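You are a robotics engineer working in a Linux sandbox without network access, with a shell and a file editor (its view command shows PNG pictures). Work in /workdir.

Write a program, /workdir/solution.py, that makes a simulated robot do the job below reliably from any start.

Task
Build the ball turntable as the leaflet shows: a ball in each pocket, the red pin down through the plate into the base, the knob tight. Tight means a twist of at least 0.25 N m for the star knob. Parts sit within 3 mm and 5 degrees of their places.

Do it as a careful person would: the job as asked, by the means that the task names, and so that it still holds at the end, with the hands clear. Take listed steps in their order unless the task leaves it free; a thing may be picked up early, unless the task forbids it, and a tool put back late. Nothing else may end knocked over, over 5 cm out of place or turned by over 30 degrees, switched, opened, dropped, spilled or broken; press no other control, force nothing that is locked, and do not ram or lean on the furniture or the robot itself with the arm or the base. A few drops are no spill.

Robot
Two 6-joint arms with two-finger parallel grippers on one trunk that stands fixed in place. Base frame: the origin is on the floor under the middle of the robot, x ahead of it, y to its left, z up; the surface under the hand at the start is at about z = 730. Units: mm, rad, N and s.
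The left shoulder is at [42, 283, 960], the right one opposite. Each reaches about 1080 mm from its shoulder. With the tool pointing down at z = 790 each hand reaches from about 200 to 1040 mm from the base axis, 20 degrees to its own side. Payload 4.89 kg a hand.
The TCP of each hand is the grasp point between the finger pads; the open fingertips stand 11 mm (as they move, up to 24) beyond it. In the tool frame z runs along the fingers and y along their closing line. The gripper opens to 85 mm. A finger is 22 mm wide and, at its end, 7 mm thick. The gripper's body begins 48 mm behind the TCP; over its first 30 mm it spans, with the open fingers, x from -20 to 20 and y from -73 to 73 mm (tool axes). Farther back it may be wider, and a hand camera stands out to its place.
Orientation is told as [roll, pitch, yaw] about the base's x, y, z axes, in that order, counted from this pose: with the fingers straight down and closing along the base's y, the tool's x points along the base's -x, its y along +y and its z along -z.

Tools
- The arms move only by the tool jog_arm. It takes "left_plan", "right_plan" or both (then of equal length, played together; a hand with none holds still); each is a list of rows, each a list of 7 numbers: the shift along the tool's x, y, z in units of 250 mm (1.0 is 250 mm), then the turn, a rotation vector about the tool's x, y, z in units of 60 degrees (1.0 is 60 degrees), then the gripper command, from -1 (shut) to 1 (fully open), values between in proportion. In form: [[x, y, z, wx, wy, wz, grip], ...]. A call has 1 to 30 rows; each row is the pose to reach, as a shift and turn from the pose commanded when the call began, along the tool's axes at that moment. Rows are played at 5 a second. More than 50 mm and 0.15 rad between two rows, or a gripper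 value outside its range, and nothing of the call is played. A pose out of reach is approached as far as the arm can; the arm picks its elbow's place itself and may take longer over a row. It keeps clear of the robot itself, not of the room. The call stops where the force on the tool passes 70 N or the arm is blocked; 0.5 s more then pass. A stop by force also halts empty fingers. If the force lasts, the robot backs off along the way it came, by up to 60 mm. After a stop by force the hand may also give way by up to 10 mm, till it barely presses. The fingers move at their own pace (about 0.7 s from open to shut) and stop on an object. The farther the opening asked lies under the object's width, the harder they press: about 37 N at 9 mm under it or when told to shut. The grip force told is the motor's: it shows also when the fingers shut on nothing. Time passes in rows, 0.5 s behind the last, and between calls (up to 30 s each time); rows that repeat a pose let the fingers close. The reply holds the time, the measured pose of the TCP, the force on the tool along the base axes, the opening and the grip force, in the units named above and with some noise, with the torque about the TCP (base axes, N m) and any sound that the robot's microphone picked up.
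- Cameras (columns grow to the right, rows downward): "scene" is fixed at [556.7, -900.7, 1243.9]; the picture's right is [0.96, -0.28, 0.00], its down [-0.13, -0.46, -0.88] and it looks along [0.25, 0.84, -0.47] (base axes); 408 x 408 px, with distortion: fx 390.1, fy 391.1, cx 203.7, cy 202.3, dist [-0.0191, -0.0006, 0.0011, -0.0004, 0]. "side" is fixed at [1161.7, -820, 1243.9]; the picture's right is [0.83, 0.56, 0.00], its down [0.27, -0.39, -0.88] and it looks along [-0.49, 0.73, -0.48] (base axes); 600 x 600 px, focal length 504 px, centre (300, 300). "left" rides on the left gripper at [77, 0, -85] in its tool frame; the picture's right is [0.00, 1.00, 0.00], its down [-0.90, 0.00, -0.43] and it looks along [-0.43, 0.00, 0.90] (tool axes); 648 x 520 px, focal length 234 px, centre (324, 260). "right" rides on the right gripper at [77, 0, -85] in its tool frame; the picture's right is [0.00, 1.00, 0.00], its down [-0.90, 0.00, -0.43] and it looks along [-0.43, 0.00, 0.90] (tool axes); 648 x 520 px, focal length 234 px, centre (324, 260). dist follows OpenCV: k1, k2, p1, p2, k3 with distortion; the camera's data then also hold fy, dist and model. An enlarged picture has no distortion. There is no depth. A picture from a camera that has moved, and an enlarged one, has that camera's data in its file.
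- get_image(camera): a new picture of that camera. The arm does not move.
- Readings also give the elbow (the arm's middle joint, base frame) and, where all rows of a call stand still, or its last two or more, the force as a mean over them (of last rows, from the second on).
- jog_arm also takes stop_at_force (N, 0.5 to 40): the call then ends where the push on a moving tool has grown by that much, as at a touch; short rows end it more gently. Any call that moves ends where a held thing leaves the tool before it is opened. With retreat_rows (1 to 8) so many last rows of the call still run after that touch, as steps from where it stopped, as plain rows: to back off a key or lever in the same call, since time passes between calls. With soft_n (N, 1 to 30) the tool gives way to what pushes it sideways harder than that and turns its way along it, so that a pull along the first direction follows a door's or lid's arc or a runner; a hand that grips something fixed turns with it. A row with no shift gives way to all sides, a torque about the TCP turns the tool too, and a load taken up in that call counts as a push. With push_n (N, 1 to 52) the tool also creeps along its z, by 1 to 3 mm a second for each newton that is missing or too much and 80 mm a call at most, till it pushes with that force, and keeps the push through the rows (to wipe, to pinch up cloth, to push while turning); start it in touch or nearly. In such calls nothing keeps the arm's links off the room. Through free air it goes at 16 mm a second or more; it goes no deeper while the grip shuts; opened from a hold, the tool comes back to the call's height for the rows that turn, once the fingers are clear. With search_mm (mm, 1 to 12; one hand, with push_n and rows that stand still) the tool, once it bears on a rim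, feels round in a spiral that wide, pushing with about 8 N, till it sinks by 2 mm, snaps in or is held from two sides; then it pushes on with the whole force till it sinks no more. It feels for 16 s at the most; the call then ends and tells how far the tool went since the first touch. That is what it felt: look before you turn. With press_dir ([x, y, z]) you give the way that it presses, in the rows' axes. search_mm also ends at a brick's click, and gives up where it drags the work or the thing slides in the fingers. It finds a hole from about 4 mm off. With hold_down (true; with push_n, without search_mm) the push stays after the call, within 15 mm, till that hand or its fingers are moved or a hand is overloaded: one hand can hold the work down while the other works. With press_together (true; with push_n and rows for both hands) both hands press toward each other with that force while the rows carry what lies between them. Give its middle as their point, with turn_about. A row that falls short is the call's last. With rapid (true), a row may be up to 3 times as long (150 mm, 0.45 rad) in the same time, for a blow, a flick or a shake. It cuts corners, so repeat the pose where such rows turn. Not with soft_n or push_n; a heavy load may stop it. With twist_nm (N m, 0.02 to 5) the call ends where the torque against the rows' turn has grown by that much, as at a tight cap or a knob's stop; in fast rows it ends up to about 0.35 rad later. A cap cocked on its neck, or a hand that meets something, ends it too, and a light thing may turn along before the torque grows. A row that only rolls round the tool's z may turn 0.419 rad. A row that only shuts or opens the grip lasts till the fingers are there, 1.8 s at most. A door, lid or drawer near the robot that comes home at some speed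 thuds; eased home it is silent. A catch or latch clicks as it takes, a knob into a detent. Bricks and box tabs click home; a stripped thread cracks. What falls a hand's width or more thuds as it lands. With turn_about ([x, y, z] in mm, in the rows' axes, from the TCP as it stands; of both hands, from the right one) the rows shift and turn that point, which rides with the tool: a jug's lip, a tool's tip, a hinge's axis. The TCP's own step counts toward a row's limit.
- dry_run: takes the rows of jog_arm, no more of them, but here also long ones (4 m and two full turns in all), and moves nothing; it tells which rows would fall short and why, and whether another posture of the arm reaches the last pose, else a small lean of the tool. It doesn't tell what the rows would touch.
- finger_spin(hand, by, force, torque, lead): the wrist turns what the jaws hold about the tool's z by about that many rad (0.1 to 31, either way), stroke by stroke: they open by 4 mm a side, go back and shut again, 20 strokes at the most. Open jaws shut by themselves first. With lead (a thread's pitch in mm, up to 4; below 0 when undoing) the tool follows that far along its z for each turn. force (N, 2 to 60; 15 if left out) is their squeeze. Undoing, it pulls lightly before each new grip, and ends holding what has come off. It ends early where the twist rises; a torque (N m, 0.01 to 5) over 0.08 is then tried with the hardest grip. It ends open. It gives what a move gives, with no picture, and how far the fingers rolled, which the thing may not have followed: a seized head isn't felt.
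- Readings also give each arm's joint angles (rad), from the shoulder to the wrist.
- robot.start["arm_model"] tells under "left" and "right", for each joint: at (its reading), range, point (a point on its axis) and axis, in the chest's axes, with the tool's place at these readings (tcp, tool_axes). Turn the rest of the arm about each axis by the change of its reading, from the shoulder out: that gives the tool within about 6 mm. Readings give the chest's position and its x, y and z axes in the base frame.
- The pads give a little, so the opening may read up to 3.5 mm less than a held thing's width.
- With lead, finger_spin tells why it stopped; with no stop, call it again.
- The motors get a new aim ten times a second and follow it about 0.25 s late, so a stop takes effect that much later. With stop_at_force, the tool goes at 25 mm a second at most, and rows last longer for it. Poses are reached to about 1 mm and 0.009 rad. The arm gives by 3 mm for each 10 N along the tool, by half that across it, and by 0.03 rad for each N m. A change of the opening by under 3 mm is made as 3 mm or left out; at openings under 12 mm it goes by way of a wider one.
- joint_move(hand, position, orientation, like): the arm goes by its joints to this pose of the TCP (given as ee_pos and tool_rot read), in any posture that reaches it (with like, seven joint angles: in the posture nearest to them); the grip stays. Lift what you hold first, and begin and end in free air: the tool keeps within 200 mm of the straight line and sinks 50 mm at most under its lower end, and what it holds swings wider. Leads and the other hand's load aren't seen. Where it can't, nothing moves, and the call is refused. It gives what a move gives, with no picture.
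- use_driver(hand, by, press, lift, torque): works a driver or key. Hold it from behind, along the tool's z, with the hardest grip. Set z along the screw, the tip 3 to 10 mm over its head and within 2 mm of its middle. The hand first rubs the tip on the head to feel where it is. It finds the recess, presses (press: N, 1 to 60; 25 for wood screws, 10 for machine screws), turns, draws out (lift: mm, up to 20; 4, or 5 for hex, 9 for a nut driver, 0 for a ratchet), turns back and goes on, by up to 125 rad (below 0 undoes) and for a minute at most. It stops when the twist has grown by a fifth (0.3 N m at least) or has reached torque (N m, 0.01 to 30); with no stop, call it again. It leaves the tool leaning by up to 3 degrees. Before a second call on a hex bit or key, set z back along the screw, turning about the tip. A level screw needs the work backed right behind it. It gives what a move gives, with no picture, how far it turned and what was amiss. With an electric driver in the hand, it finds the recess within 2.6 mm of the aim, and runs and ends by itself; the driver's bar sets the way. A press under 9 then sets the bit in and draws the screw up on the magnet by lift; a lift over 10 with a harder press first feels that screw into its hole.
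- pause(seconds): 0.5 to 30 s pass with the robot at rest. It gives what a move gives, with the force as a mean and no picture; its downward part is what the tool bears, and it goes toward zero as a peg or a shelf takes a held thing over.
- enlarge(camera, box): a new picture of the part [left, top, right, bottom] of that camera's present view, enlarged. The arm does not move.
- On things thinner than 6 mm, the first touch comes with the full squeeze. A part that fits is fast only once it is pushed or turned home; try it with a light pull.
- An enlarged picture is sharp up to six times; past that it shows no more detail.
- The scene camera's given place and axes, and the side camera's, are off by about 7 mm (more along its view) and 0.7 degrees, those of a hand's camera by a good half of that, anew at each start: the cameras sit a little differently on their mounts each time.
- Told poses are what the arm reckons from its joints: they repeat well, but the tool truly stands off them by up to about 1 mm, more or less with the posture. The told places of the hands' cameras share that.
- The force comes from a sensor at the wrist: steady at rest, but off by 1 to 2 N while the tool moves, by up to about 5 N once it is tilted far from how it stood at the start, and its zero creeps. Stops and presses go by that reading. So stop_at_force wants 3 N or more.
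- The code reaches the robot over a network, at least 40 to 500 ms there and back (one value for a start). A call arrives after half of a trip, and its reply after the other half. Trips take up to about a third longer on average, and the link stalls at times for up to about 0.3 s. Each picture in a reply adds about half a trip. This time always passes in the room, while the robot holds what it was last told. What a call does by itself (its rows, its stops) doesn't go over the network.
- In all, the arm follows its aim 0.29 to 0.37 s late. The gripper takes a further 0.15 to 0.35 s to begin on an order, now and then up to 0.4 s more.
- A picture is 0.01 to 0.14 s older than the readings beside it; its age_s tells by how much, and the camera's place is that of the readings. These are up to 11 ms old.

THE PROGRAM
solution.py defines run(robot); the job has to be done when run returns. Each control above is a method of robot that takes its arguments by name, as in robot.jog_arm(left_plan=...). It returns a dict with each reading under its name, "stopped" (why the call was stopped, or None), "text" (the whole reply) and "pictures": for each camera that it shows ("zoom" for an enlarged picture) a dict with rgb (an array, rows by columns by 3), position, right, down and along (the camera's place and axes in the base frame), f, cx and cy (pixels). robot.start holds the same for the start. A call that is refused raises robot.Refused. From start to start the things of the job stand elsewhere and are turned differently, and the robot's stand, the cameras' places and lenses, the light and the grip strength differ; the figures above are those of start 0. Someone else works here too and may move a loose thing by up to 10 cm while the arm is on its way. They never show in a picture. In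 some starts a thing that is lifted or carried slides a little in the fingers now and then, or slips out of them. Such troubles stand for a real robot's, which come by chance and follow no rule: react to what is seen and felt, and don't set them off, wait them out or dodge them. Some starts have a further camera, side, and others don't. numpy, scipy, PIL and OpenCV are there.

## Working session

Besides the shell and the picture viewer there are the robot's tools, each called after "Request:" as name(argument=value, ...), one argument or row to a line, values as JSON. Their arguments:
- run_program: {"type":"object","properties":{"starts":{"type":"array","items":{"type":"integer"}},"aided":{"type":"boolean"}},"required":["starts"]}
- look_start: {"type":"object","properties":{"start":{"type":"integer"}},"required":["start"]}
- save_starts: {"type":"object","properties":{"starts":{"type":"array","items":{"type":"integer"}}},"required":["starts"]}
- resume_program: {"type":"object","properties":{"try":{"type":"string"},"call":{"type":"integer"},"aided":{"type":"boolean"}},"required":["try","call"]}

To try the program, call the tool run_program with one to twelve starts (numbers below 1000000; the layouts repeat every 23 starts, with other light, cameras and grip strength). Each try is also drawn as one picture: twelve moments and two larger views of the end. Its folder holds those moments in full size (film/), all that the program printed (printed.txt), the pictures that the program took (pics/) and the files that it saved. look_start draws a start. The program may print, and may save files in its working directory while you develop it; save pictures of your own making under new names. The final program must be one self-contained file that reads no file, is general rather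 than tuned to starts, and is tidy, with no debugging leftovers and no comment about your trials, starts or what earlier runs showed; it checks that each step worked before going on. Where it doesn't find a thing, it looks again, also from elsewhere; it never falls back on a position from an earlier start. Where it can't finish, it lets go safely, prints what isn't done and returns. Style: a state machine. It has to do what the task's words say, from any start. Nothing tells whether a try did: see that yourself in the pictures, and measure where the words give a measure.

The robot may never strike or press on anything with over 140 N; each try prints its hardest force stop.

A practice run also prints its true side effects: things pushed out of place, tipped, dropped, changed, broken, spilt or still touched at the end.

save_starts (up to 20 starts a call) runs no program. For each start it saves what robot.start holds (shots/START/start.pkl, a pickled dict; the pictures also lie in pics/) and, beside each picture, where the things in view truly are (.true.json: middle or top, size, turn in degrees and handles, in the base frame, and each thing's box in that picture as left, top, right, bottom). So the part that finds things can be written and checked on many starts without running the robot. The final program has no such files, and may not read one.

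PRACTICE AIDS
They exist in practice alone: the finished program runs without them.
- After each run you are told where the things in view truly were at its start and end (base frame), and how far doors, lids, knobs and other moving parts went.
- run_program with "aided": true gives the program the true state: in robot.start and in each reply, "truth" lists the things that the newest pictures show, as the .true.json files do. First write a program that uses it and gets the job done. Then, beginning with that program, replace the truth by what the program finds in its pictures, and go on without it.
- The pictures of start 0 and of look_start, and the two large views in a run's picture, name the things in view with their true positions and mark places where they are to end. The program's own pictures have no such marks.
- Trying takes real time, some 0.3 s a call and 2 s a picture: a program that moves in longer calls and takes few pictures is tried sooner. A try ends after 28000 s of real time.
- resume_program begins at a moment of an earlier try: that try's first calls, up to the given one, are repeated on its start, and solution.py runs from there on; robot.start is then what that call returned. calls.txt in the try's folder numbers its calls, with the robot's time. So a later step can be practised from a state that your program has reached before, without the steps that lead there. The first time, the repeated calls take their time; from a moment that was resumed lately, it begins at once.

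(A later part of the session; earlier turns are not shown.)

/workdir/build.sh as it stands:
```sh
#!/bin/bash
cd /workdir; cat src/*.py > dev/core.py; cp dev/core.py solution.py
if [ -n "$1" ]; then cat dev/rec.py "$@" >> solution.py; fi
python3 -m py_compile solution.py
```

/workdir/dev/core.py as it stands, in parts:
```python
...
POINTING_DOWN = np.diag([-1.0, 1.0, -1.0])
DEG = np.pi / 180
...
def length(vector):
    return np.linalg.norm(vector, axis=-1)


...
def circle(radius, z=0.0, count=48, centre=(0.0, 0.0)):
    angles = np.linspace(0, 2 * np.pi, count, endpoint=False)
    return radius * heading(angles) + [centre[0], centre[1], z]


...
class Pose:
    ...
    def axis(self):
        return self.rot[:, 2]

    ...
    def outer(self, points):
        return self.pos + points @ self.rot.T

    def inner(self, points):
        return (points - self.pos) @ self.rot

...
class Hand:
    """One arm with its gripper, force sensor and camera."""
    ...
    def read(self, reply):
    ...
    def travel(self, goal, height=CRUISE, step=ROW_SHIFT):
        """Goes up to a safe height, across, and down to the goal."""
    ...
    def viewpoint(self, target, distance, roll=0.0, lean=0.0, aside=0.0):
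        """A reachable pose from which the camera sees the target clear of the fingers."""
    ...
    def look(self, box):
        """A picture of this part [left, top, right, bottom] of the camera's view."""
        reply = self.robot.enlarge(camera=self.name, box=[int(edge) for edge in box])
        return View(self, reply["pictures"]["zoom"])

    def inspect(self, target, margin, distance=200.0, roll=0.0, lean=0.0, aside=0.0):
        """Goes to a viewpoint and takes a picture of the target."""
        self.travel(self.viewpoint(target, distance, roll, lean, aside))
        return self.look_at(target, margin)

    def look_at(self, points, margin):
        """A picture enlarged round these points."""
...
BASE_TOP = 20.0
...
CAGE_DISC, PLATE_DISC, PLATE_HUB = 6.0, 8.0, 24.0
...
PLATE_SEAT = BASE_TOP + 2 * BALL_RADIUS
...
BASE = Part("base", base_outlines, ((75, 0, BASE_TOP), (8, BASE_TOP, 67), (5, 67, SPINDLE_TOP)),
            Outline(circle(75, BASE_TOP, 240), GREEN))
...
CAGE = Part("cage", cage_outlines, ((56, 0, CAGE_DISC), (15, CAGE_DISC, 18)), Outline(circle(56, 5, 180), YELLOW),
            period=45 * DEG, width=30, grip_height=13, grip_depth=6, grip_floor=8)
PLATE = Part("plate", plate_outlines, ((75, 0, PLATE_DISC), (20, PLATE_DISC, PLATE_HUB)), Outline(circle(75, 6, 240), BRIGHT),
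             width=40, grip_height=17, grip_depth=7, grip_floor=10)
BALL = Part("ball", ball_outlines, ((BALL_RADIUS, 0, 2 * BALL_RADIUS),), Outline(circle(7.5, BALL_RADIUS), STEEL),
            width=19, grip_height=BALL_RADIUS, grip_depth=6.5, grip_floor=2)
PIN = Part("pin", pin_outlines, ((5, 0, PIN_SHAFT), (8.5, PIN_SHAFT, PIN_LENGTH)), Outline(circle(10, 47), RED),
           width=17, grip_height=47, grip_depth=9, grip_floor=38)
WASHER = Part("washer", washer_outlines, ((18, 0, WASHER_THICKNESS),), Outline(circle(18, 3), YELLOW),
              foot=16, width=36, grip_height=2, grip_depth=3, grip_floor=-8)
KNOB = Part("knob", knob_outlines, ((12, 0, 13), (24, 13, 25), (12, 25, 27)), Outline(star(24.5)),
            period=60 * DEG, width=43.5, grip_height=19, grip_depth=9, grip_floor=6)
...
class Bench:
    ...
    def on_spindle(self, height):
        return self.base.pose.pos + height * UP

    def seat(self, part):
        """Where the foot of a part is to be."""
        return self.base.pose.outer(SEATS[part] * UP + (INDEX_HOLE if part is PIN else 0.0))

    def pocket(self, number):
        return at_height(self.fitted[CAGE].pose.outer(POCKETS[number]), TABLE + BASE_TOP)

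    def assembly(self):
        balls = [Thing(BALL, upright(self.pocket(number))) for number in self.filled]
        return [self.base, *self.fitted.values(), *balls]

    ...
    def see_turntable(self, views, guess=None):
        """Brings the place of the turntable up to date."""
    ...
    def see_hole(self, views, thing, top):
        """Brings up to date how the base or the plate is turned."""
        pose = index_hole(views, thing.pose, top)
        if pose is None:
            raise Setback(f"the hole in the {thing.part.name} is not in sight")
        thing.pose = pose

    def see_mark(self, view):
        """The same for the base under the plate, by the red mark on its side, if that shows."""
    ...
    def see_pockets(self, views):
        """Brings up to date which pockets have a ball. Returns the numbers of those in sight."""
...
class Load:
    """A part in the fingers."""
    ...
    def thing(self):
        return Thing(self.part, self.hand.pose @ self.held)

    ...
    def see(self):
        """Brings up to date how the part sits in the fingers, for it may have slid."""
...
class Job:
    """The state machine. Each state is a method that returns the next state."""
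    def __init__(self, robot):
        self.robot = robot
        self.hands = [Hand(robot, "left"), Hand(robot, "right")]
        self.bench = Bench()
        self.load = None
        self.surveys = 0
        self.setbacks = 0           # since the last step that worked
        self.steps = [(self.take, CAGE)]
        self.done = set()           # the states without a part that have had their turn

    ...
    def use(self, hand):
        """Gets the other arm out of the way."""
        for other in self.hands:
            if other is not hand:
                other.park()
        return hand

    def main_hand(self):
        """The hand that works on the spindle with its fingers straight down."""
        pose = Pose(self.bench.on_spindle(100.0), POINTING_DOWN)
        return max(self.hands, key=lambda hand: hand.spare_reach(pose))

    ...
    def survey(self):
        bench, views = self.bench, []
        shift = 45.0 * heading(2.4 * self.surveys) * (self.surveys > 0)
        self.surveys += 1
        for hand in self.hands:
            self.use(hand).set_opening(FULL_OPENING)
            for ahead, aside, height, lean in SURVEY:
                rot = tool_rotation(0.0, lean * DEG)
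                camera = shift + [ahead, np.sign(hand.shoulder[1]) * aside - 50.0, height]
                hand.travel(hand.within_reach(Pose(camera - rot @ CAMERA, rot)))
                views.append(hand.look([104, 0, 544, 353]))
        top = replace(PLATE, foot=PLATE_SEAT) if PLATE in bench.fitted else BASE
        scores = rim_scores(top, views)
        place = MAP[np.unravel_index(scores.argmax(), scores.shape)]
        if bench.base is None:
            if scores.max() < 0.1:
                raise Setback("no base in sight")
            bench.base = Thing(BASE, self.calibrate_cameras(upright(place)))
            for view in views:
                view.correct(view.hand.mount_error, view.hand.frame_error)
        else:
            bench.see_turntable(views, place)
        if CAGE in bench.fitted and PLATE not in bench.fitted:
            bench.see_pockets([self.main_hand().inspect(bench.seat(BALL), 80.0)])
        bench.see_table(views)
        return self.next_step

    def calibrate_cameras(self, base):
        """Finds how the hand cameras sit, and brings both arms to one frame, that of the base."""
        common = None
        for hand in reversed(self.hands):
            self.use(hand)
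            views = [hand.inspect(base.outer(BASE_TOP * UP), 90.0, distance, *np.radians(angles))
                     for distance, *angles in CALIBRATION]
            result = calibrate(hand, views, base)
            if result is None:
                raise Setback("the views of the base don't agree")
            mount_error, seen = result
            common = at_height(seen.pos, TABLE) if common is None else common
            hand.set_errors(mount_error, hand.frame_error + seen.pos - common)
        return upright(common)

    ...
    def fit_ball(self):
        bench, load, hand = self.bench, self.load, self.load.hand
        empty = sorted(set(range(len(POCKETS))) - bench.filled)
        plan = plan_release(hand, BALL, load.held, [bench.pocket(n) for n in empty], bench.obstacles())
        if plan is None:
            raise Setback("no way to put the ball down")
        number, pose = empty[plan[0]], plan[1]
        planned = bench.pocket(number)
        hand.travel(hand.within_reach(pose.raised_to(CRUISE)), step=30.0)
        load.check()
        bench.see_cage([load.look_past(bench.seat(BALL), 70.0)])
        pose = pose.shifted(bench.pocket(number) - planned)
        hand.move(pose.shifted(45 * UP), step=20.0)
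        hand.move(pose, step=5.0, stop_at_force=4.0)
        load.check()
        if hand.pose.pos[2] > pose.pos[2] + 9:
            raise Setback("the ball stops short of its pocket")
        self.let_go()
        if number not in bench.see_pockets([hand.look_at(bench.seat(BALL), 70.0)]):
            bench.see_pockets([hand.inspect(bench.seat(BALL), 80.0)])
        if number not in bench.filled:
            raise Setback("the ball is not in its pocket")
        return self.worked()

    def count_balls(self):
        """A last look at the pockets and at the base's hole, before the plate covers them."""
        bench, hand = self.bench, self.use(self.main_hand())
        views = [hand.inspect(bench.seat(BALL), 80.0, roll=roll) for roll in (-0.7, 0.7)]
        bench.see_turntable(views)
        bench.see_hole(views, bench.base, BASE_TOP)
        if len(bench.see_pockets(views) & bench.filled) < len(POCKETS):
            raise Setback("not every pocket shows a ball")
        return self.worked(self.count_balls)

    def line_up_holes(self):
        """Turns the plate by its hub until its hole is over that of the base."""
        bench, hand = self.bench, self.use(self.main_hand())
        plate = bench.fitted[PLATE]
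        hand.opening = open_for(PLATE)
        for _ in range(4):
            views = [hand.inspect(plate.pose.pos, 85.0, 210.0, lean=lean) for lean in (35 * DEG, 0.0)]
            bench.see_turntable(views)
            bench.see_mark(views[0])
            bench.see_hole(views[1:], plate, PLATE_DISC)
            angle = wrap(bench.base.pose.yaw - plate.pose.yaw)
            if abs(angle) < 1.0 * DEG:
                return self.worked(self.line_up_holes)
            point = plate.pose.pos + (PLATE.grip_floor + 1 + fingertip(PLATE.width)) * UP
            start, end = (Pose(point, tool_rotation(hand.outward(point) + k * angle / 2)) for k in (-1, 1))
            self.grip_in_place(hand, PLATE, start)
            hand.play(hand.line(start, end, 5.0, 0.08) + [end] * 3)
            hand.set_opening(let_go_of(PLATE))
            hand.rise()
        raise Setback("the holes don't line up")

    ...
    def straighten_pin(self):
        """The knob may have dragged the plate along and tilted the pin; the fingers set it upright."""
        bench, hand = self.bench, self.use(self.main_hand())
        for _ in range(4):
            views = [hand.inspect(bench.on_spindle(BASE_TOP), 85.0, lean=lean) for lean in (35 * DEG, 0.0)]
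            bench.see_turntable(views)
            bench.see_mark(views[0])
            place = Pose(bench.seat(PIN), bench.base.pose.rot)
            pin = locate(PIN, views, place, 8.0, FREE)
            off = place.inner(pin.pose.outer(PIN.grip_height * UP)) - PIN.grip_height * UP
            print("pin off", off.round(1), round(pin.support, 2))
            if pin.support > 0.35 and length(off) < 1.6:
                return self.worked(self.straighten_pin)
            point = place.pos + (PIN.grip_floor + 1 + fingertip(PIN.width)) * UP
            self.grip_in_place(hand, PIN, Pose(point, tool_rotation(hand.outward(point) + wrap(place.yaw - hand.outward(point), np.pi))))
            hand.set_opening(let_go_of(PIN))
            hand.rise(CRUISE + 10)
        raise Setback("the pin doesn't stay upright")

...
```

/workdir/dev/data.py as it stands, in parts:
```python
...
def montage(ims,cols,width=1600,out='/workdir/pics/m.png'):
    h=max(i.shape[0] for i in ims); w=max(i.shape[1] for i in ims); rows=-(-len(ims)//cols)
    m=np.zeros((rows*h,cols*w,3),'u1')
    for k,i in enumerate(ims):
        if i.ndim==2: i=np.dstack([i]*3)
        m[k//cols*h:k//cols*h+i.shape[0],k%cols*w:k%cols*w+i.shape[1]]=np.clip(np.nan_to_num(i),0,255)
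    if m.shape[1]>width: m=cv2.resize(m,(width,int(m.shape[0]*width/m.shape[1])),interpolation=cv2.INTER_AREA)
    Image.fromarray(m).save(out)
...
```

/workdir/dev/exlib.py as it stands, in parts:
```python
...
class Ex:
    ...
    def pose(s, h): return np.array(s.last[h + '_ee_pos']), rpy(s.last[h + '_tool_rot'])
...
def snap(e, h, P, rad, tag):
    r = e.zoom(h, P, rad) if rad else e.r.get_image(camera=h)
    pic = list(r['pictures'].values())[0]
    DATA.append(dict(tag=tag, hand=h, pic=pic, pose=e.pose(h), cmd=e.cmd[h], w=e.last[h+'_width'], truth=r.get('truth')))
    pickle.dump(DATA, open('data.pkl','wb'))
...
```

```bash
cd /workdir && python3 - <<'E'
p='src/20_hand.py'; s=open(p).read()
s=s.replace('''    def inspect(self, target, margin, distance=200.0, roll=0.0, lean=0.0, aside=0.0):
        """Goes to a viewpoint and takes a picture of the target."""
        self.travel(self.viewpoint(target, distance, roll, lean, aside))
        return self.look_at(target, margin)
''','''    def inspect(self, points, margin, distance=200.0, roll=0.0, lean=0.0, aside=0.0):
        """Goes to a viewpoint and takes a picture of these points."""
        self.travel(self.viewpoint(np.atleast_2d(points).mean(axis=0), distance, roll, lean, aside))
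        return self.look_at(points, margin)
''')
open(p,'w').write(s)
p='src/65_bench.py'; s=open(p).read()
s=s.replace('''    def assembly(self):''','''    def rims(self):
        """Points round the turntable, to frame a picture."""
        return self.base.pose.outer(np.vstack([circle(75.0, z, 12) for z in (0.0, PLATE_SEAT + PLATE_DISC)]))

    def assembly(self):''')
open(p,'w').write(s)
p='src/70_job.py'; s=open(p).read()
s=s.replace("        self.steps = [(self.take, CAGE)]\n","")
s=s.replace("bench.see_pockets([self.main_hand().inspect(bench.seat(BALL), 80.0)])","bench.see_pockets(self.pocket_views(self.main_hand()))")
s=s.replace("bench.see_pockets([hand.inspect(bench.seat(BALL), 80.0)])","bench.see_pockets(self.pocket_views(hand))")
s=s.replace('''        bench, hand = self.bench, self.use(self.main_hand())
        views = [hand.inspect(bench.seat(BALL), 80.0, roll=roll) for roll in (-0.7, 0.7)]
''','''        bench, views = self.bench, self.pocket_views(self.main_hand())
''')
s=s.replace('''    def calibrate_cameras(self, base):''','''    def pocket_views(self, hand):
        """Two slanting views of the cage; between them they show every pocket."""
        self.use(hand)
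        return [hand.inspect(self.bench.rims(), 5.0, 210.0, roll, 18 * DEG) for roll in (-0.8, 0.8)]

    def turntable_views(self, hand):
        """One view from the side and one from above, with the base's place brought up to date."""
        views = [hand.inspect(self.bench.rims(), 8.0, 220.0, lean=lean) for lean in (33 * DEG, 0.0)]
        self.bench.see_turntable(views)
        self.bench.see_mark(views[0])
        return views

    def calibrate_cameras(self, base):''')
s=s.replace('''            views = [hand.inspect(plate.pose.pos, 85.0, 210.0, lean=lean) for lean in (35 * DEG, 0.0)]
            bench.see_turntable(views)
            bench.see_mark(views[0])
            bench.see_hole(views[1:], plate, PLATE_DISC)''','''            bench.see_hole(self.turntable_views(hand)[1:], plate, PLATE_DISC)''')
s=s.replace('''            views = [hand.inspect(bench.on_spindle(BASE_TOP), 85.0, lean=lean) for lean in (35 * DEG, 0.0)]
            bench.see_turntable(views)
            bench.see_mark(views[0])
''','''            views = self.turntable_views(hand)
''')
open(p,'w').write(s)
E
cat > dev/hook.py <<'E'
NAMES=dict(base='turntable base',cage='ball cage',plate='turntable plate',ball='steel ball',pin='index pin',washer='thrust washer',knob='star knob')
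np.set_printoptions(suppress=True, precision=1, linewidth=200)
import sys, base64, builtins, traceback
PARTS = {p.name: p for p in (BASE, CAGE, PLATE, BALL, PIN, WASHER, KNOB)}
def flat(x, job):
    if isinstance(x, Part): return ('Part', x.name)
    if isinstance(x, Hand): return ('Hand', x.name)
    if isinstance(x, (Pose, Thing, Load, Bench)): return (type(x).__name__, {k: flat(v, job) for k, v in vars(x).items()})
    if isinstance(x, dict): return ('dict', [(flat(k, job), flat(v, job)) for k, v in x.items()])
    if isinstance(x, (list, set)): return (type(x).__name__, [flat(v, job) for v in x])
    if callable(x): return ('state', x.__name__)
    return ('v', x)
def unflat(x, job):
    k, v = x
    if k == 'Part': return PARTS[v]
    if k == 'Hand': return [h for h in job.hands if h.name == v][0]
    if k == 'dict': return {unflat(a, job): unflat(b, job) for a, b in v}
    if k in ('list', 'set'): return getattr(builtins, k)(unflat(a, job) for a in v)
    if k == 'state': return getattr(job, v, None)
    if k == 'v': return v
    o = object.__new__(globals()[k]); o.__dict__.update({a: unflat(b, job) for a, b in v.items()}); return o
def run(robot):
    r = Recorder(robot); S = pickle.loads(zlib.decompress(base64.b64decode(SNAP))) if 'SNAP' in globals() else None
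    if S: r.start = S['start']; r.n = S['n']
    pickle.dump(dict({k: v for k, v in r.start.items() if k != 'pictures'}, focals={n: r.start['pictures'][n]['f'] for n in ('left', 'right')}), r.f)
    job = Job(r); r.hands = job.hands; r.job = job
    def say(*a): print('#', *a, file=r.log, flush=True)
    r.say = say
    def true(thing):
        c = [t for t in (r.truth or []) if t['name'] == NAMES[thing.part.name]]
        t = min(c, key=lambda t: length(np.array(t['centre']) - thing.middle)) if c else None
        return t and (np.array(t['centre']) - thing.middle, t['tilt'], t['yaw'])
    def tilt(p): return round(np.degrees(np.arccos(min(1, p.axis[2]))), 1)
    g = globals(); loc, see, look = locate, Load.see, Hand.look
    def locate2(part, views, guess, radius, *a, **k):
        t = loc(part, views, guess, radius, *a, **k); who = sys._getframe(1).f_code.co_name
        if who not in ('find', '<listcomp>'): say('seen', who, part.name, t.pose.pos, 'moved', t.pose.pos - guess.pos, 'sup', round(t.support, 2), 'tilt', tilt(t.pose), 'truth-', true(t))
        return t
    def see2(self, *a):
        old = self.thing; res = see(self, *a)
        say('held', self.part.name, 'fit-exp', self.thing.middle - old.middle, 'tilt', tilt(old.pose), tilt(self.thing.pose), 'truth-exp', true(old))
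        return res
    def tagged(self, box):
        f = sys._getframe(1); names = []
        while f and len(names) < 4:
            if f.f_code.co_name not in ('look_at', 'run', '<module>', '<listcomp>', 'inspect', 'see2', 'wrapped'): names.append(f.f_code.co_name)
            f = f.f_back
        r.tag = '<'.join(n for n in names if not n.startswith('_')); return look(self, box)
    g['locate'], Load.see, Hand.look = locate2, see2, tagged
    def printed(*a): say('PRINT', *a); builtins.print(f'[{r.n}]', *[str(x)[:110] for x in a])
    g['print'] = lambda *a, **k: builtins.print(*a, **k) if k else printed(*a)
    snaps = open('snap.pkl', 'wb')
    start = dict({k: v for k, v in r.start.items() if k != 'truth'}, pictures={n: dict(rgb=np.broadcast_to(np.uint8(0), (520, 648, 1)), f=r.start['pictures'][n]['f']) for n in ('left', 'right')})
    def wrap_state(name):
        f = getattr(Job, name)
        def wrapped(self):
            say('STATE', name, r.n)
            pickle.dump(dict(n=r.n, state=name, z=zlib.compress(pickle.dumps(dict(n=r.n, state=name, start=start, job={k: flat(v, job) for k, v in vars(job).items() if k not in ('robot', 'hands')},
                hands=[{k: flat(v, job) for k, v in vars(h).items() if k != 'robot'} for h in job.hands])))), snaps); snaps.flush()
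            try: return f(self)
            finally:
                if name == 'survey': say('loose', [(t.part.name, [int(x) for x in t.pose.pos], round(float(t.support), 2), tilt(t.pose)) for t in job.bench.loose])
        wrapped.__name__ = name; setattr(Job, name, wrapped)
    for name in ('survey', 'take', 'set_down', 'fit_disc', 'fit_ball', 'count_balls', 'line_up_holes', 'fit_pin', 'fit_washer', 'start_knob', 'tighten', 'straighten_pin', 'recover', 'give_up', 'finish'):
        if hasattr(Job, name): wrap_state(name)
    if S:
        vars(job).update({k: unflat(v, job) for k, v in S['job'].items()})
        for h, d in zip(job.hands, S['hands']): vars(h).update({k: unflat(v, job) for k, v in d.items()})
        first = getattr(job, globals().get('STATE') or S['state'])
        def once(): del job.survey; return first
        job.survey = once
    if 'EXPERIMENT' in g: return EXPERIMENT(job, r, say)
    job.run()
    say('END', [(t['name'].split()[-1], t['centre'], t['yaw'], t['tilt']) for t in (r.truth or [])])
E
cat > dev/rec.py <<'E'


# ======== development hooks ========
import pickle, time, os, zlib
class Recorder:
    def __init__(s, robot):
        s.r = robot; s.start = robot.start; s.Refused = robot.Refused; s.n = 0; s.last = robot.start; s.tag = ''; s.h = 'right'
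        s.log = open('log.txt', 'w'); s.f = open('data.pkl', 'wb'); s.truth = robot.start.get('truth'); s.t0 = time.time(); s.known = {}; s.rel = None
    def watch(s):
        load = s.job.load; held = None
        if load:
            c = [t for t in s.truth if t['name'] == NAMES[load.part.name]]
            h = load.hand; tool = Pose(np.array(s.last[h.name + '_ee_pos']) - h.frame_error, Rotation.from_euler('xyz', s.last[h.name + '_tool_rot']).as_matrix() @ POINTING_DOWN)
            if c:
                held = min(c, key=lambda t: length(t['centre'] - tool.pos)); rel = tool.inner(np.array(held['centre']))
                if s.rel is not None and s.rel[0] is load and length(rel - s.rel[1]) > 1.8: s.say('SLID', load.part.name, s.rel[1], '->', rel, held['centre'], 'tilt', held['tilt']); s.rel = None
                if s.rel is None or s.rel[0] is not load: s.rel = (load, rel)
        for t in s.truth:
            c = np.array(t['centre']); old = s.known.setdefault(t['name'], [])
            if not old or min(length(c - o) for o in old) > 3:
                if t is not held and len(old) >= (8 if 'steel' in t['name'] else 1): s.say('MOVED', t['name'], t['centre'], t['yaw'], t['tilt'], 'last', old[-1] if 'steel' not in t['name'] else '')
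                old.append(c)
    def __getattr__(s, name):
        def call(**kw):
            r = getattr(s.r, name)(**kw); s.n += 1
            if r.get('truth') is not None: s.truth = r['truth']
            opts = {k.replace('_plan', ''): (len(v) if k.endswith('plan') else v) for k, v in kw.items()}
            if 't' in r:
                s.last = r
                h = s.h = kw.get('hand') or ('left' if 'left_plan' in kw else 'right' if 'right_plan' in kw else s.h)
                extra = [l for l in r['text'].split('\n') if not l.startswith(('t:', 'left_', 'right_', 'chest', 'left joints', 'right joints', 'stopped'))]
                print(s.n, r['t'], name.replace('jog_arm', ''), opts, r[h + '_ee_pos'], r[h + '_tool_rot'], 'F', r[h + '_ft_force'], 'M', r[h + '_moment'], 'w', r[h + '_width'], r[h + '_grip_force'], r['stopped'] or '', *[e for e in extra if e != r['stopped']], file=s.log, flush=True)
            else:
                print(s.n, name, s.tag, f'[{time.time() - s.t0:.0f}s]', file=s.log, flush=True)
            if r.get('truth') is not None: s.watch()
            load = s.job.load
            for k, p in (r.get('pictures') or {}).items():
                p = dict(p); p['png'] = cv2.imencode('.png', p.pop('rgb'))[1]
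                pickle.dump(dict(n=s.n, tag=s.tag, camera=kw.get('camera'), pic=p, truth=r.get('truth'), last={k: v for k, v in s.last.items() if k not in ('pictures', 'truth', 'text')},
                                 err={h.name: (h.mount_error, h.frame_error) for h in s.hands}, load=load and (load.part.name, load.held.pos.copy(), load.held.rot.copy())), s.f); s.f.flush()
            return r
        return call
E
cat > dev/resume.py <<'E'
# usage: resume.py RUN N [STATE] [extra.py]  -> builds solution.py that resumes from the snapshot at call N
import sys,pickle,base64,subprocess
f=open(f'/workdir/runs/{sys.argv[1]}/snap.pkl','rb'); S=None
while True:
    try: d=pickle.load(f)
    except Exception: break
    if d['n']==int(sys.argv[2]): S=S or d
print(S['state'])
extra=[a for a in sys.argv[3:] if a.endswith('.py')]; st=[a for a in sys.argv[3:] if not a.endswith('.py')]
open('/workdir/dev/snap_.py','w').write(f"SNAP='{base64.b64encode(S['z']).decode()}'\nSTATE={(st or [None])[0]!r}\n")
subprocess.run(['/workdir/build.sh','dev/snap_.py',*extra,'dev/hook.py'])
E
./build.sh dev/hook.py; python3 -m pyflakes dev/core.py 2>&1 | head; df -h /workdir | tail -1; du -sh runs/007_start0
```

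```text
python3.13: No module named pyflakes
/dev/vda        252G  1.7G   80G   3% /
44M	runs/007_start0
```

Request:
run_program(
  starts=[1,2,3,4],
  aided=true,
)

```text
start 1: the program ran to its end; ended at 582 s after 300 calls; force stops 0; side effects: none; picture: runs/012_start1/film.png
truly, at the start (base frame, mm): ball cage middle [661.0, 116.0, 739.0], turned 24.0 degrees; steel ball middle [744.0, -374.0, 740.0], turned 76.0 degrees; steel ball middle [622.0, -262.0, 740.0], turned -10.0 degrees; steel ball middle [734.0, -70.0, 740.0], turned -67.0 degrees; steel ball middle [918.0, -404.0, 740.0], turned -156.0 degrees; steel ball middle [991.0, -89.0, 740.0], turned 154.0 degrees; steel ball middle [696.0, -372.0, 740.0], turned 85.0 degrees; steel ball middle [837.0, -389.0, 740.0], turned 37.0 degrees; steel ball middle [855.0, -434.0, 740.0], turned -118.0 degrees; turntable plate middle [903.0, 109.0, 742.0], turned -12.0 degrees; thrust washer middle [958.0, -209.0, 748.0], turned -2.0 degrees; index pin middle [742.0, -423.0, 759.0], turned 15.0 degrees; star knob middle [666.0, -24.0, 743.0], turned -80.0 degrees; ball holder middle [771.0, -261.0, 735.0], turned -93.0 degrees; turntable base middle [850.0, -92.0, 768.0], turned -90.0 degrees
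truly, at the end (base frame, mm): ball cage middle [850.0, -93.0, 759.0], turned 5.0 degrees; steel ball middle [825.0, -124.0, 760.0], turned 114.0 degrees; steel ball middle [848.0, -51.0, 760.0], turned 49.0 degrees; steel ball middle [892.0, -90.0, 760.0], turned -71.0 degrees; steel ball middle [918.0, -404.0, 740.0], turned -156.0 degrees; steel ball middle [810.0, -96.0, 760.0], turned 155.0 degrees; steel ball middle [854.0, -133.0, 760.0], turned 143.0 degrees; steel ball middle [837.0, -389.0, 740.0], turned 37.0 degrees; steel ball middle [855.0, -434.0, 740.0], turned -118.0 degrees; turntable plate middle [903.0, 109.0, 742.0], turned -12.0 degrees; thrust washer middle [958.0, -209.0, 748.0], turned -2.0 degrees; index pin middle [742.0, -423.0, 759.0], turned 15.0 degrees; star knob middle [666.0, -24.0, 743.0], turned -80.0 degrees; ball holder middle [771.0, -261.0, 735.0], turned -93.0 degrees
[142] take: the ball is not where it was
[173] take: the ball is not where it was
[204] take: the ball is not where it was
[235] take: the ball is not where it was
[266] take: the ball is not where it was
[297] take: the ball is not where it was
[297] Not done: fit the ball, count balls, fit the plate, line up holes, fit the pin, fit the washer, fit the knob,

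start 2: the program ran to its end; ended at 387 s after 224 calls; force stops 0; side effects: none; picture: runs/012_start2/film.png
truly, at the start (base frame, mm): ball cage middle [682.0, 279.0, 739.0], turned 71.0 degrees; steel ball middle [995.0, -235.0, 740.0], turned 37.0 degrees; steel ball middle [704.0, 61.0, 740.0], turned 174.0 degrees; steel ball middle [636.0, 126.0, 740.0], turned -114.0 degrees; steel ball middle [741.0, 20.0, 740.0], turned -127.0 degrees; steel ball middle [1012.0, -36.0, 740.0], turned 123.0 degrees; steel ball middle [793.0, -277.0, 740.0], turned -41.0 degrees; steel ball middle [1002.0, 4.0, 740.0], turned 113.0 degrees; steel ball middle [1009.0, -161.0, 740.0], turned -33.0 degrees; turntable plate middle [919.0, 241.0, 742.0], turned -102.0 degrees; thrust washer middle [920.0, -102.0, 748.0], turned -5.0 degrees; index pin middle [703.0, -210.0, 759.0], turned 39.0 degrees; star knob middle [669.0, -11.0, 743.0], turned -59.0 degrees; ball holder middle [770.0, -117.0, 735.0], turned -90.0 degrees; turntable base middle [850.0, 58.0, 768.0], turned -90.0 degrees
truly, at the end (base frame, mm): ball cage middle [851.0, 58.0, 759.0], turned 54.0 degrees; steel ball middle [995.0, -235.0, 740.0], turned 37.0 degrees; steel ball middle [704.0, 61.0, 740.0], turned 174.0 degrees; steel ball middle [636.0, 126.0, 740.0], turned -114.0 degrees; steel ball middle [741.0, 20.0, 740.0], turned -127.0 degrees; steel ball middle [1012.0, -36.0, 740.0], turned 123.0 degrees; steel ball middle [793.0, -277.0, 740.0], turned -41.0 degrees; steel ball middle [1002.0, 4.0, 740.0], turned 113.0 degrees; steel ball middle [1009.0, -161.0, 740.0], turned -33.0 degrees; turntable plate middle [919.0, 241.0, 742.0], turned -102.0 degrees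; thrust washer middle [920.0, -102.0, 748.0], turned -5.0 degrees; index pin middle [703.0, -210.0, 759.0], turned 39.0 degrees; star knob middle [669.0, -11.0, 743.0], turned -59.0 degrees
[66] take: the ball is not where it was
[97] take: the ball is not where it was
[128] take: the ball is not where it was
[159] take: the ball is not where it was
[190] take: the ball is not where it was
[221] take: the ball is not where it was
[221] Not done: fit the ball, count balls, fit the plate, line up holes, fit the pin, fit the washer, fit the knob,

start 3: the program ran to its end; ended at 709 s after 341 calls; force stops 0; side effects: none; picture: runs/012_start3/film.png
truly, at the start (base frame, mm): ball cage middle [651.0, 128.0, 739.0], turned -169.0 degrees; steel ball middle [672.0, -113.0, 740.0], turned 62.0 degrees; steel ball middle [758.0, -324.0, 740.0], turned -127.0 degrees; steel ball middle [648.0, -26.0, 740.0], turned 53.0 degrees; steel ball middle [624.0, -108.0, 740.0], turned -46.0 degrees; steel ball middle [936.0, -336.0, 740.0], turned -55.0 degrees; steel ball middle [972.0, -20.0, 740.0], turned -45.0 degrees; steel ball middle [638.0, -202.0, 740.0], turned 23.0 degrees; steel ball middle [853.0, -399.0, 740.0], turned -17.0 degrees; turntable plate middle [853.0, 141.0, 742.0], turned -175.0 degrees; thrust washer middle [907.0, -191.0, 748.0], turned 5.0 degrees; index pin middle [969.0, -124.0, 759.0], turned 62.0 degrees; star knob middle [716.0, -51.0, 743.0], turned 126.0 degrees; ball holder middle [770.0, -218.0, 735.0], turned -90.0 degrees; pin block middle [910.0, -221.0, 745.0], turned -85.0 degrees; turntable base middle [850.0, -42.0, 768.0], turned -90.0 degrees
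truly, at the end (base frame, mm): ball cage middle [850.0, -43.0, 759.0], turned 175.0 degrees; steel ball middle [854.0, -1.0, 759.0], turned 86.0 degrees; steel ball middle [891.0, -46.0, 759.0], turned -108.0 degrees; steel ball middle [810.0, -39.0, 759.0], turned 48.0 degrees; steel ball middle [877.0, -73.0, 759.0], turned -69.0 degrees; steel ball middle [819.0, -68.0, 759.0], turned -70.0 degrees; steel ball middle [824.0, -11.0, 759.0], turned -51.0 degrees; steel ball middle [847.0, -83.0, 759.0], turned 59.0 degrees; steel ball middle [882.0, -16.0, 759.0], turned 9.0 degrees; turntable plate middle [851.0, -42.0, 781.0], turned 172.0 degrees; thrust washer middle [907.0, -191.0, 748.0], turned 5.0 degrees; index pin middle [969.0, -124.0, 759.0], turned 62.0 degrees; star knob middle [716.0, -51.0, 743.0], turned 126.0 degrees; ball holder middle [770.0, -218.0, 735.0], turned -90.0 degrees
[215] line_up_holes: the hole in the plate is not in sight
[240] line_up_holes: the hole in the plate is not in sight
[265] line_up_holes: the hole in the plate is not in sight
[290] line_up_holes: the hole in the plate is not in sight
[315] line_up_holes: the hole in the plate is not in sight
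[340] line_up_holes: the hole in the plate is not in sight
[340] Not done: line up holes, fit the pin, fit the washer, fit the knob, tighten, straighten pin

start 4: the program ran to its end; ended at 919 s after 502 calls; force stops 0; side effects: none; picture: runs/012_start4/film.png
truly, at the start (base frame, mm): ball cage middle [663.0, 51.0, 739.0], turned 65.0 degrees; steel ball middle [657.0, -91.0, 740.0], turned 60.0 degrees; steel ball middle [829.0, -378.0, 740.0], turned -4.0 degrees; steel ball middle [976.0, -169.0, 740.0], turned 20.0 degrees; steel ball middle [974.0, -309.0, 740.0], turned 174.0 degrees; steel ball middle [745.0, -125.0, 740.0], turned -92.0 degrees; steel ball middle [706.0, -385.0, 740.0], turned -143.0 degrees; steel ball middle [665.0, -131.0, 740.0], turned -9.0 degrees; steel ball middle [1014.0, -370.0, 740.0], turned 114.0 degrees; turntable plate middle [863.0, 106.0, 742.0], turned 110.0 degrees; thrust washer middle [922.0, -268.0, 748.0], turned -9.0 degrees; index pin middle [988.0, -59.0, 759.0], turned 143.0 degrees; star knob middle [899.0, -410.0, 743.0], turned 139.0 degrees; ball holder middle [770.0, -268.0, 735.0], turned -90.0 degrees; turntable base middle [850.0, -92.0, 768.0], turned -90.0 degrees
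truly, at the end (base frame, mm): ball cage middle [850.0, -92.0, 759.0], turned 134.0 degrees; steel ball middle [851.0, -51.0, 759.0], turned 107.0 degrees; steel ball middle [879.0, -64.0, 759.0], turned 69.0 degrees; steel ball middle [809.0, -92.0, 759.0], turned 141.0 degrees; steel ball middle [879.0, -122.0, 759.0], turned -109.0 degrees; steel ball middle [850.0, -133.0, 759.0], turned -5.0 degrees; steel ball middle [822.0, -63.0, 759.0], turned -24.0 degrees; steel ball middle [891.0, -92.0, 759.0], turned 113.0 degrees; steel ball middle [820.0, -121.0, 759.0], turned 131.0 degrees; turntable plate middle [850.0, -93.0, 781.0], turned -90.0 degrees; thrust washer middle [923.0, -233.0, 736.0], turned 86.0 degrees; index pin middle [785.0, -92.0, 770.0], turned 135.0 degrees; star knob middle [899.0, -410.0, 743.0], turned 139.0 degrees; ball holder middle [770.0, -268.0, 735.0], turned -90.0 degrees
[82] take: the ball is not where it was
[113] take: the ball is not where it was
[234] take: the ball is not where it was
[265] take: the ball is not where it was
[390] fit_washer: the right arm was stopped: stopped in row 9 (right hand): the held thing left the tool; the comman
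[413] take: no washer in sight
[434] take: no washer in sight
[455] take: no washer in sight
[476] take: no washer in sight
[499] take: the washer is not where it was
[499] Not done: fit the washer, fit the knob, tighten, straighten pin
```

```bash
cd /workdir
for s in 1 2 3 4; do echo "== $s"; grep -h 'SLID\|MOVED' runs/012_start$s/log.txt | cut -c1-170 | head -12; grep -B1 -h 'PRINT' runs/012_start$s/log.txt | grep seen | cut -c1-170| head -3; done; grep -h "^# held" runs/012_start*/log.txt | cut -c1-170; grep -n -A14 'STATE take 38' runs/012_start4/log.txt | cut -c1-230
```

```text
== 1
# MOVED steel ball [892.0, -90.0, 760.0] -71.0 0 last 
# MOVED steel ball [810.0, -96.0, 760.0] 155.0 20 last 
# MOVED steel ball [848.0, -52.0, 760.0] 44.0 4 last 
# MOVED steel ball [854.0, -133.0, 760.0] 143.0 4 last 
# MOVED steel ball [825.0, -124.0, 760.0] 114.0 15 last 
# seen pick_up ball [ 836.6 -389.8  730. ] moved [-0.7  0.4  0. ] sup 0.25 tilt 0.0 truth- (array([0.4, 0.8, 0.5]), 0, 37.0)
# seen pick_up ball [ 836.7 -389.9  730. ] moved [-0.7 -0.2  0. ] sup 0.2 tilt 0.0 truth- (array([0.3, 0.9, 0.5]), 0, 37.0)
# seen pick_up ball [ 836.8 -389.9  730. ] moved [-0.6  0.1  0. ] sup 0.18 tilt 0.0 truth- (array([0.2, 0.9, 0.5]), 0, 37.0)
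== 2
# seen pick_up ball [638.  129.9 730. ] moved [1.9 3.1 0. ] sup 0.15 tilt 0.0 truth- (array([-2. , -3.9,  0.5]), 0, -114.0)
# seen pick_up ball [637.8 130.2 730. ] moved [1.7 3.4 0. ] sup 0.22 tilt 0.0 truth- (array([-1.8, -4.2,  0.5]), 0, -114.0)
# seen pick_up ball [636.2 129.9 730. ] moved [-0.2  3.   0. ] sup 0.18 tilt 0.0 truth- (array([-0.2, -3.9,  0.5]), 0, -114.0)
== 3
# MOVED steel ball [810.0, -39.0, 760.0] 48.0 1 last 
# MOVED steel ball [877.0, -73.0, 760.0] -69.0 0 last 
# MOVED steel ball [854.0, -1.0, 760.0] 86.0 1 last 
# MOVED steel ball [847.0, -83.0, 760.0] 59.0 3 last 
# MOVED steel ball [891.0, -46.0, 760.0] -108.0 6 last 
# MOVED steel ball [819.0, -68.0, 760.0] -70.0 19 last 
# MOVED steel ball [882.0, -16.0, 760.0] 9.0 6 last 
# MOVED steel ball [824.0, -11.0, 759.0] -51.0 30 last 
# seen see_turntable base [850.9 -42.2 730. ] moved [0.  0.2 0. ] sup 0.78 tilt 0.0 truth- (array([-0.9, -0.8,  0. ]), 0, -90.0)
# seen see_turntable base [850.8 -42.2 730. ] moved [-0.2  0.   0. ] sup 0.93 tilt 0.0 truth- (array([-0.8, -0.8,  0. ]), 0, -90.0)
# seen see_turntable base [850.9 -42.2 730. ] moved [-0.2  0.1  0. ] sup 0.75 tilt 0.0 truth- (array([-0.9, -0.8,  0. ]), 0, -90.0)
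== 4
# MOVED steel ball [892.0, -90.0, 760.0] 15.0 0 last 
# MOVED steel ball [810.0, -95.0, 760.0] -92.0 6 last 
# MOVED steel ball [854.0, -134.0, 760.0] 27.0 3 last 
# SLID ball [-0.9 -0.3 19.3] -> [-1.  -0.9 17. ] [848.0, -52.0, 765.0] tilt 10
# MOVED steel ball [848.0, -52.0, 760.0] 59.0 10 last 
# MOVED steel ball [824.0, -123.0, 760.0] 162.0 15 last 
# MOVED steel ball [819.0, -65.0, 760.0] 52.0 15 last 
# MOVED steel ball [882.0, -119.0, 760.0] -14.0 14 last 
# SLID ball [ 0.4 -0.3 16.6] -> [ 0.3 -0.6 14.8] [878.0, -63.0, 818.0] tilt 1
# MOVED steel ball [878.0, -62.0, 760.0] -109.0 0 last 
# MOVED steel ball [853.0, -51.0, 759.0] 106.0 4 last 
# MOVED steel ball [880.0, -65.0, 759.0] 67.0 16 last 
# seen pick_up ball [ 745.7 -123.1  730. ] moved [1.1 3.1 0. ] sup 0.12 tilt 0.0 truth- (array([-0.7, -1.9,  0.5]), 0, -92.0)
# seen pick_up ball [ 745.1 -123.2  730. ] moved [0.3 2.9 0. ] sup 0.15 tilt 0.0 truth- (array([-0.1, -1.8,  0.5]), 0, -92.0)
# seen pick_up ball [ 705.7 -383.2  730. ] moved [0.3 2.7 0. ] sup 0.02 tilt 0.0 truth- (array([ 0.3, -1.8,  0.5]), 0, -143.0)
# held cage fit-exp [ 0.5 -0.3  0.1] tilt 0.3 0.4 truth-exp (array([ 0.9,  0.3, -0.1]), 0, 5.0)
# held cage fit-exp [-0.3 -0.2  0.1] tilt 0.3 0.3 truth-exp (array([-0.8, -0.4,  0. ]), 0, 55.0)
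# held cage fit-exp [-0.2  0.6  0.1] tilt 0.1 0.4 truth-exp (array([-0.5, -0.1, -0.3]), 0, 175.0)
# held plate fit-exp [-0.1 -0.4  0. ] tilt 0.1 0.3 truth-exp (array([-0.3, -1. , -0.1]), 0, 172.0)
# held cage fit-exp [ 0.3 -0.3 -0. ] tilt 0.1 0.3 truth-exp (array([ 0.8,  0.1, -0.1]), 0, 50.0)
# held plate fit-exp [-0.3  0.5 -0.2] tilt 0.2 0.3 truth-exp (array([-0.1,  1.5, -0.3]), 0, 97.0)
# held pin fit-exp [0. 0. 0.] tilt 0.1 0.1 truth-exp (array([ 1.8, -0.1,  0.2]), 1, 136.0)
515:# STATE take 382
516-383 737.5  {'right': 7} [923.4, -269.6, 849.3] [0.002, -0.004, 0.717] F [0.0, -0.2, 0.3] M [0.01, 0.02, -0.02] w 53.5 0.0 
517-384 enlarge pick_up<take [808s]
518-# seen pick_up washer [ 921.7 -268.6  746. ] moved [-1.4  0.3  0. ] sup 0.55 tilt 0.0 truth- (array([0.3, 0.6, 0. ]), 0, -9.0)
519-385 739.1  {'right': 3} [921.7, -268.2, 786.9] [0.0, -0.004, 0.719] F [0.2, -0.3, 0.5] M [0.04, 0.04, -0.01] w 53.5 0.2 
520-386 enlarge pick_up<take [809s]
521-# seen pick_up washer [ 921.7 -268.6  746. ] moved [-0. -0.  0.] sup 0.67 tilt 0.0 truth- (array([0.3, 0.6, 0. ]), 0, -9.0)
522-387 741.6  {'right': 8, 'stop_at_force': 5.0} [921.7, -268.4, 767.3] [0.0, -0.004, 0.719] F [0.4, 0.0, 0.5] M [-0.02, 0.06, 0.0] w 53.5 0.1 
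523-388 743.6  {'right': 4} [921.8, -268.4, 767.4] [0.0, -0.004, 0.719] F [0.4, -0.3, 0.8] M [0.02, 0.05, 0.0] w 35.3 26.5 
524-389 744.7  {'right': 2} [921.9, -268.2, 774.6] [0.0, -0.004, 0.719] F [1.2, -0.1, 0.4] M [0.02, 0.18, -0.02] w 35.3 27.1 
525-# STATE fit_washer 389
526-390 747.1  {'right': 12} [875.8, -156.1, 849.6] [-0.009, 0.002, 0.44] F [0.4, -0.6, 0.7] M [0.1, 0.07, -0.02] w 0.0 20.8 stopped in row 9 (right hand): the held thing left the tool; the commanded pose is now the measured one
527-# SLID washer [-0.9 -0.6 20.8] -> [-10.2 -88.6 115.6] [923.0, -233.0, 736.0] tilt 168
528-# MOVED pin block [920.0, -301.0, 745.0] -101.0 0 last [ 918. -297.  745.]
529-# PRINT fit_washer: the right arm was stopped: stopped in row 9 (right hand): the held thing left the tool; the commanded pose is now the measured one
```

```bash
cd /workdir/dev && cat > t_x.py <<'E'
from data import *
ims=[]
for run,ns in (('012_start1',(140,142)),('012_start2',(64,66)),('012_start4',(80,82,234)),('012_start3',(213,215)),('012_start4',(383,385,499))):
    start,D=load(run)
    for d in D:
        if d['n'] in ns: im=(255*(d['pic']['rgb']/255.)**.8).astype('u1'); cv2.putText(im,f"{run[4:]} {d['n']} {d['tag'][:20]}",(5,25),0,.9,(0,255,0),2); ims.append(im)
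montage(ims,4,1600)
E
python3 t_x.py
```

```text
(no output)
```

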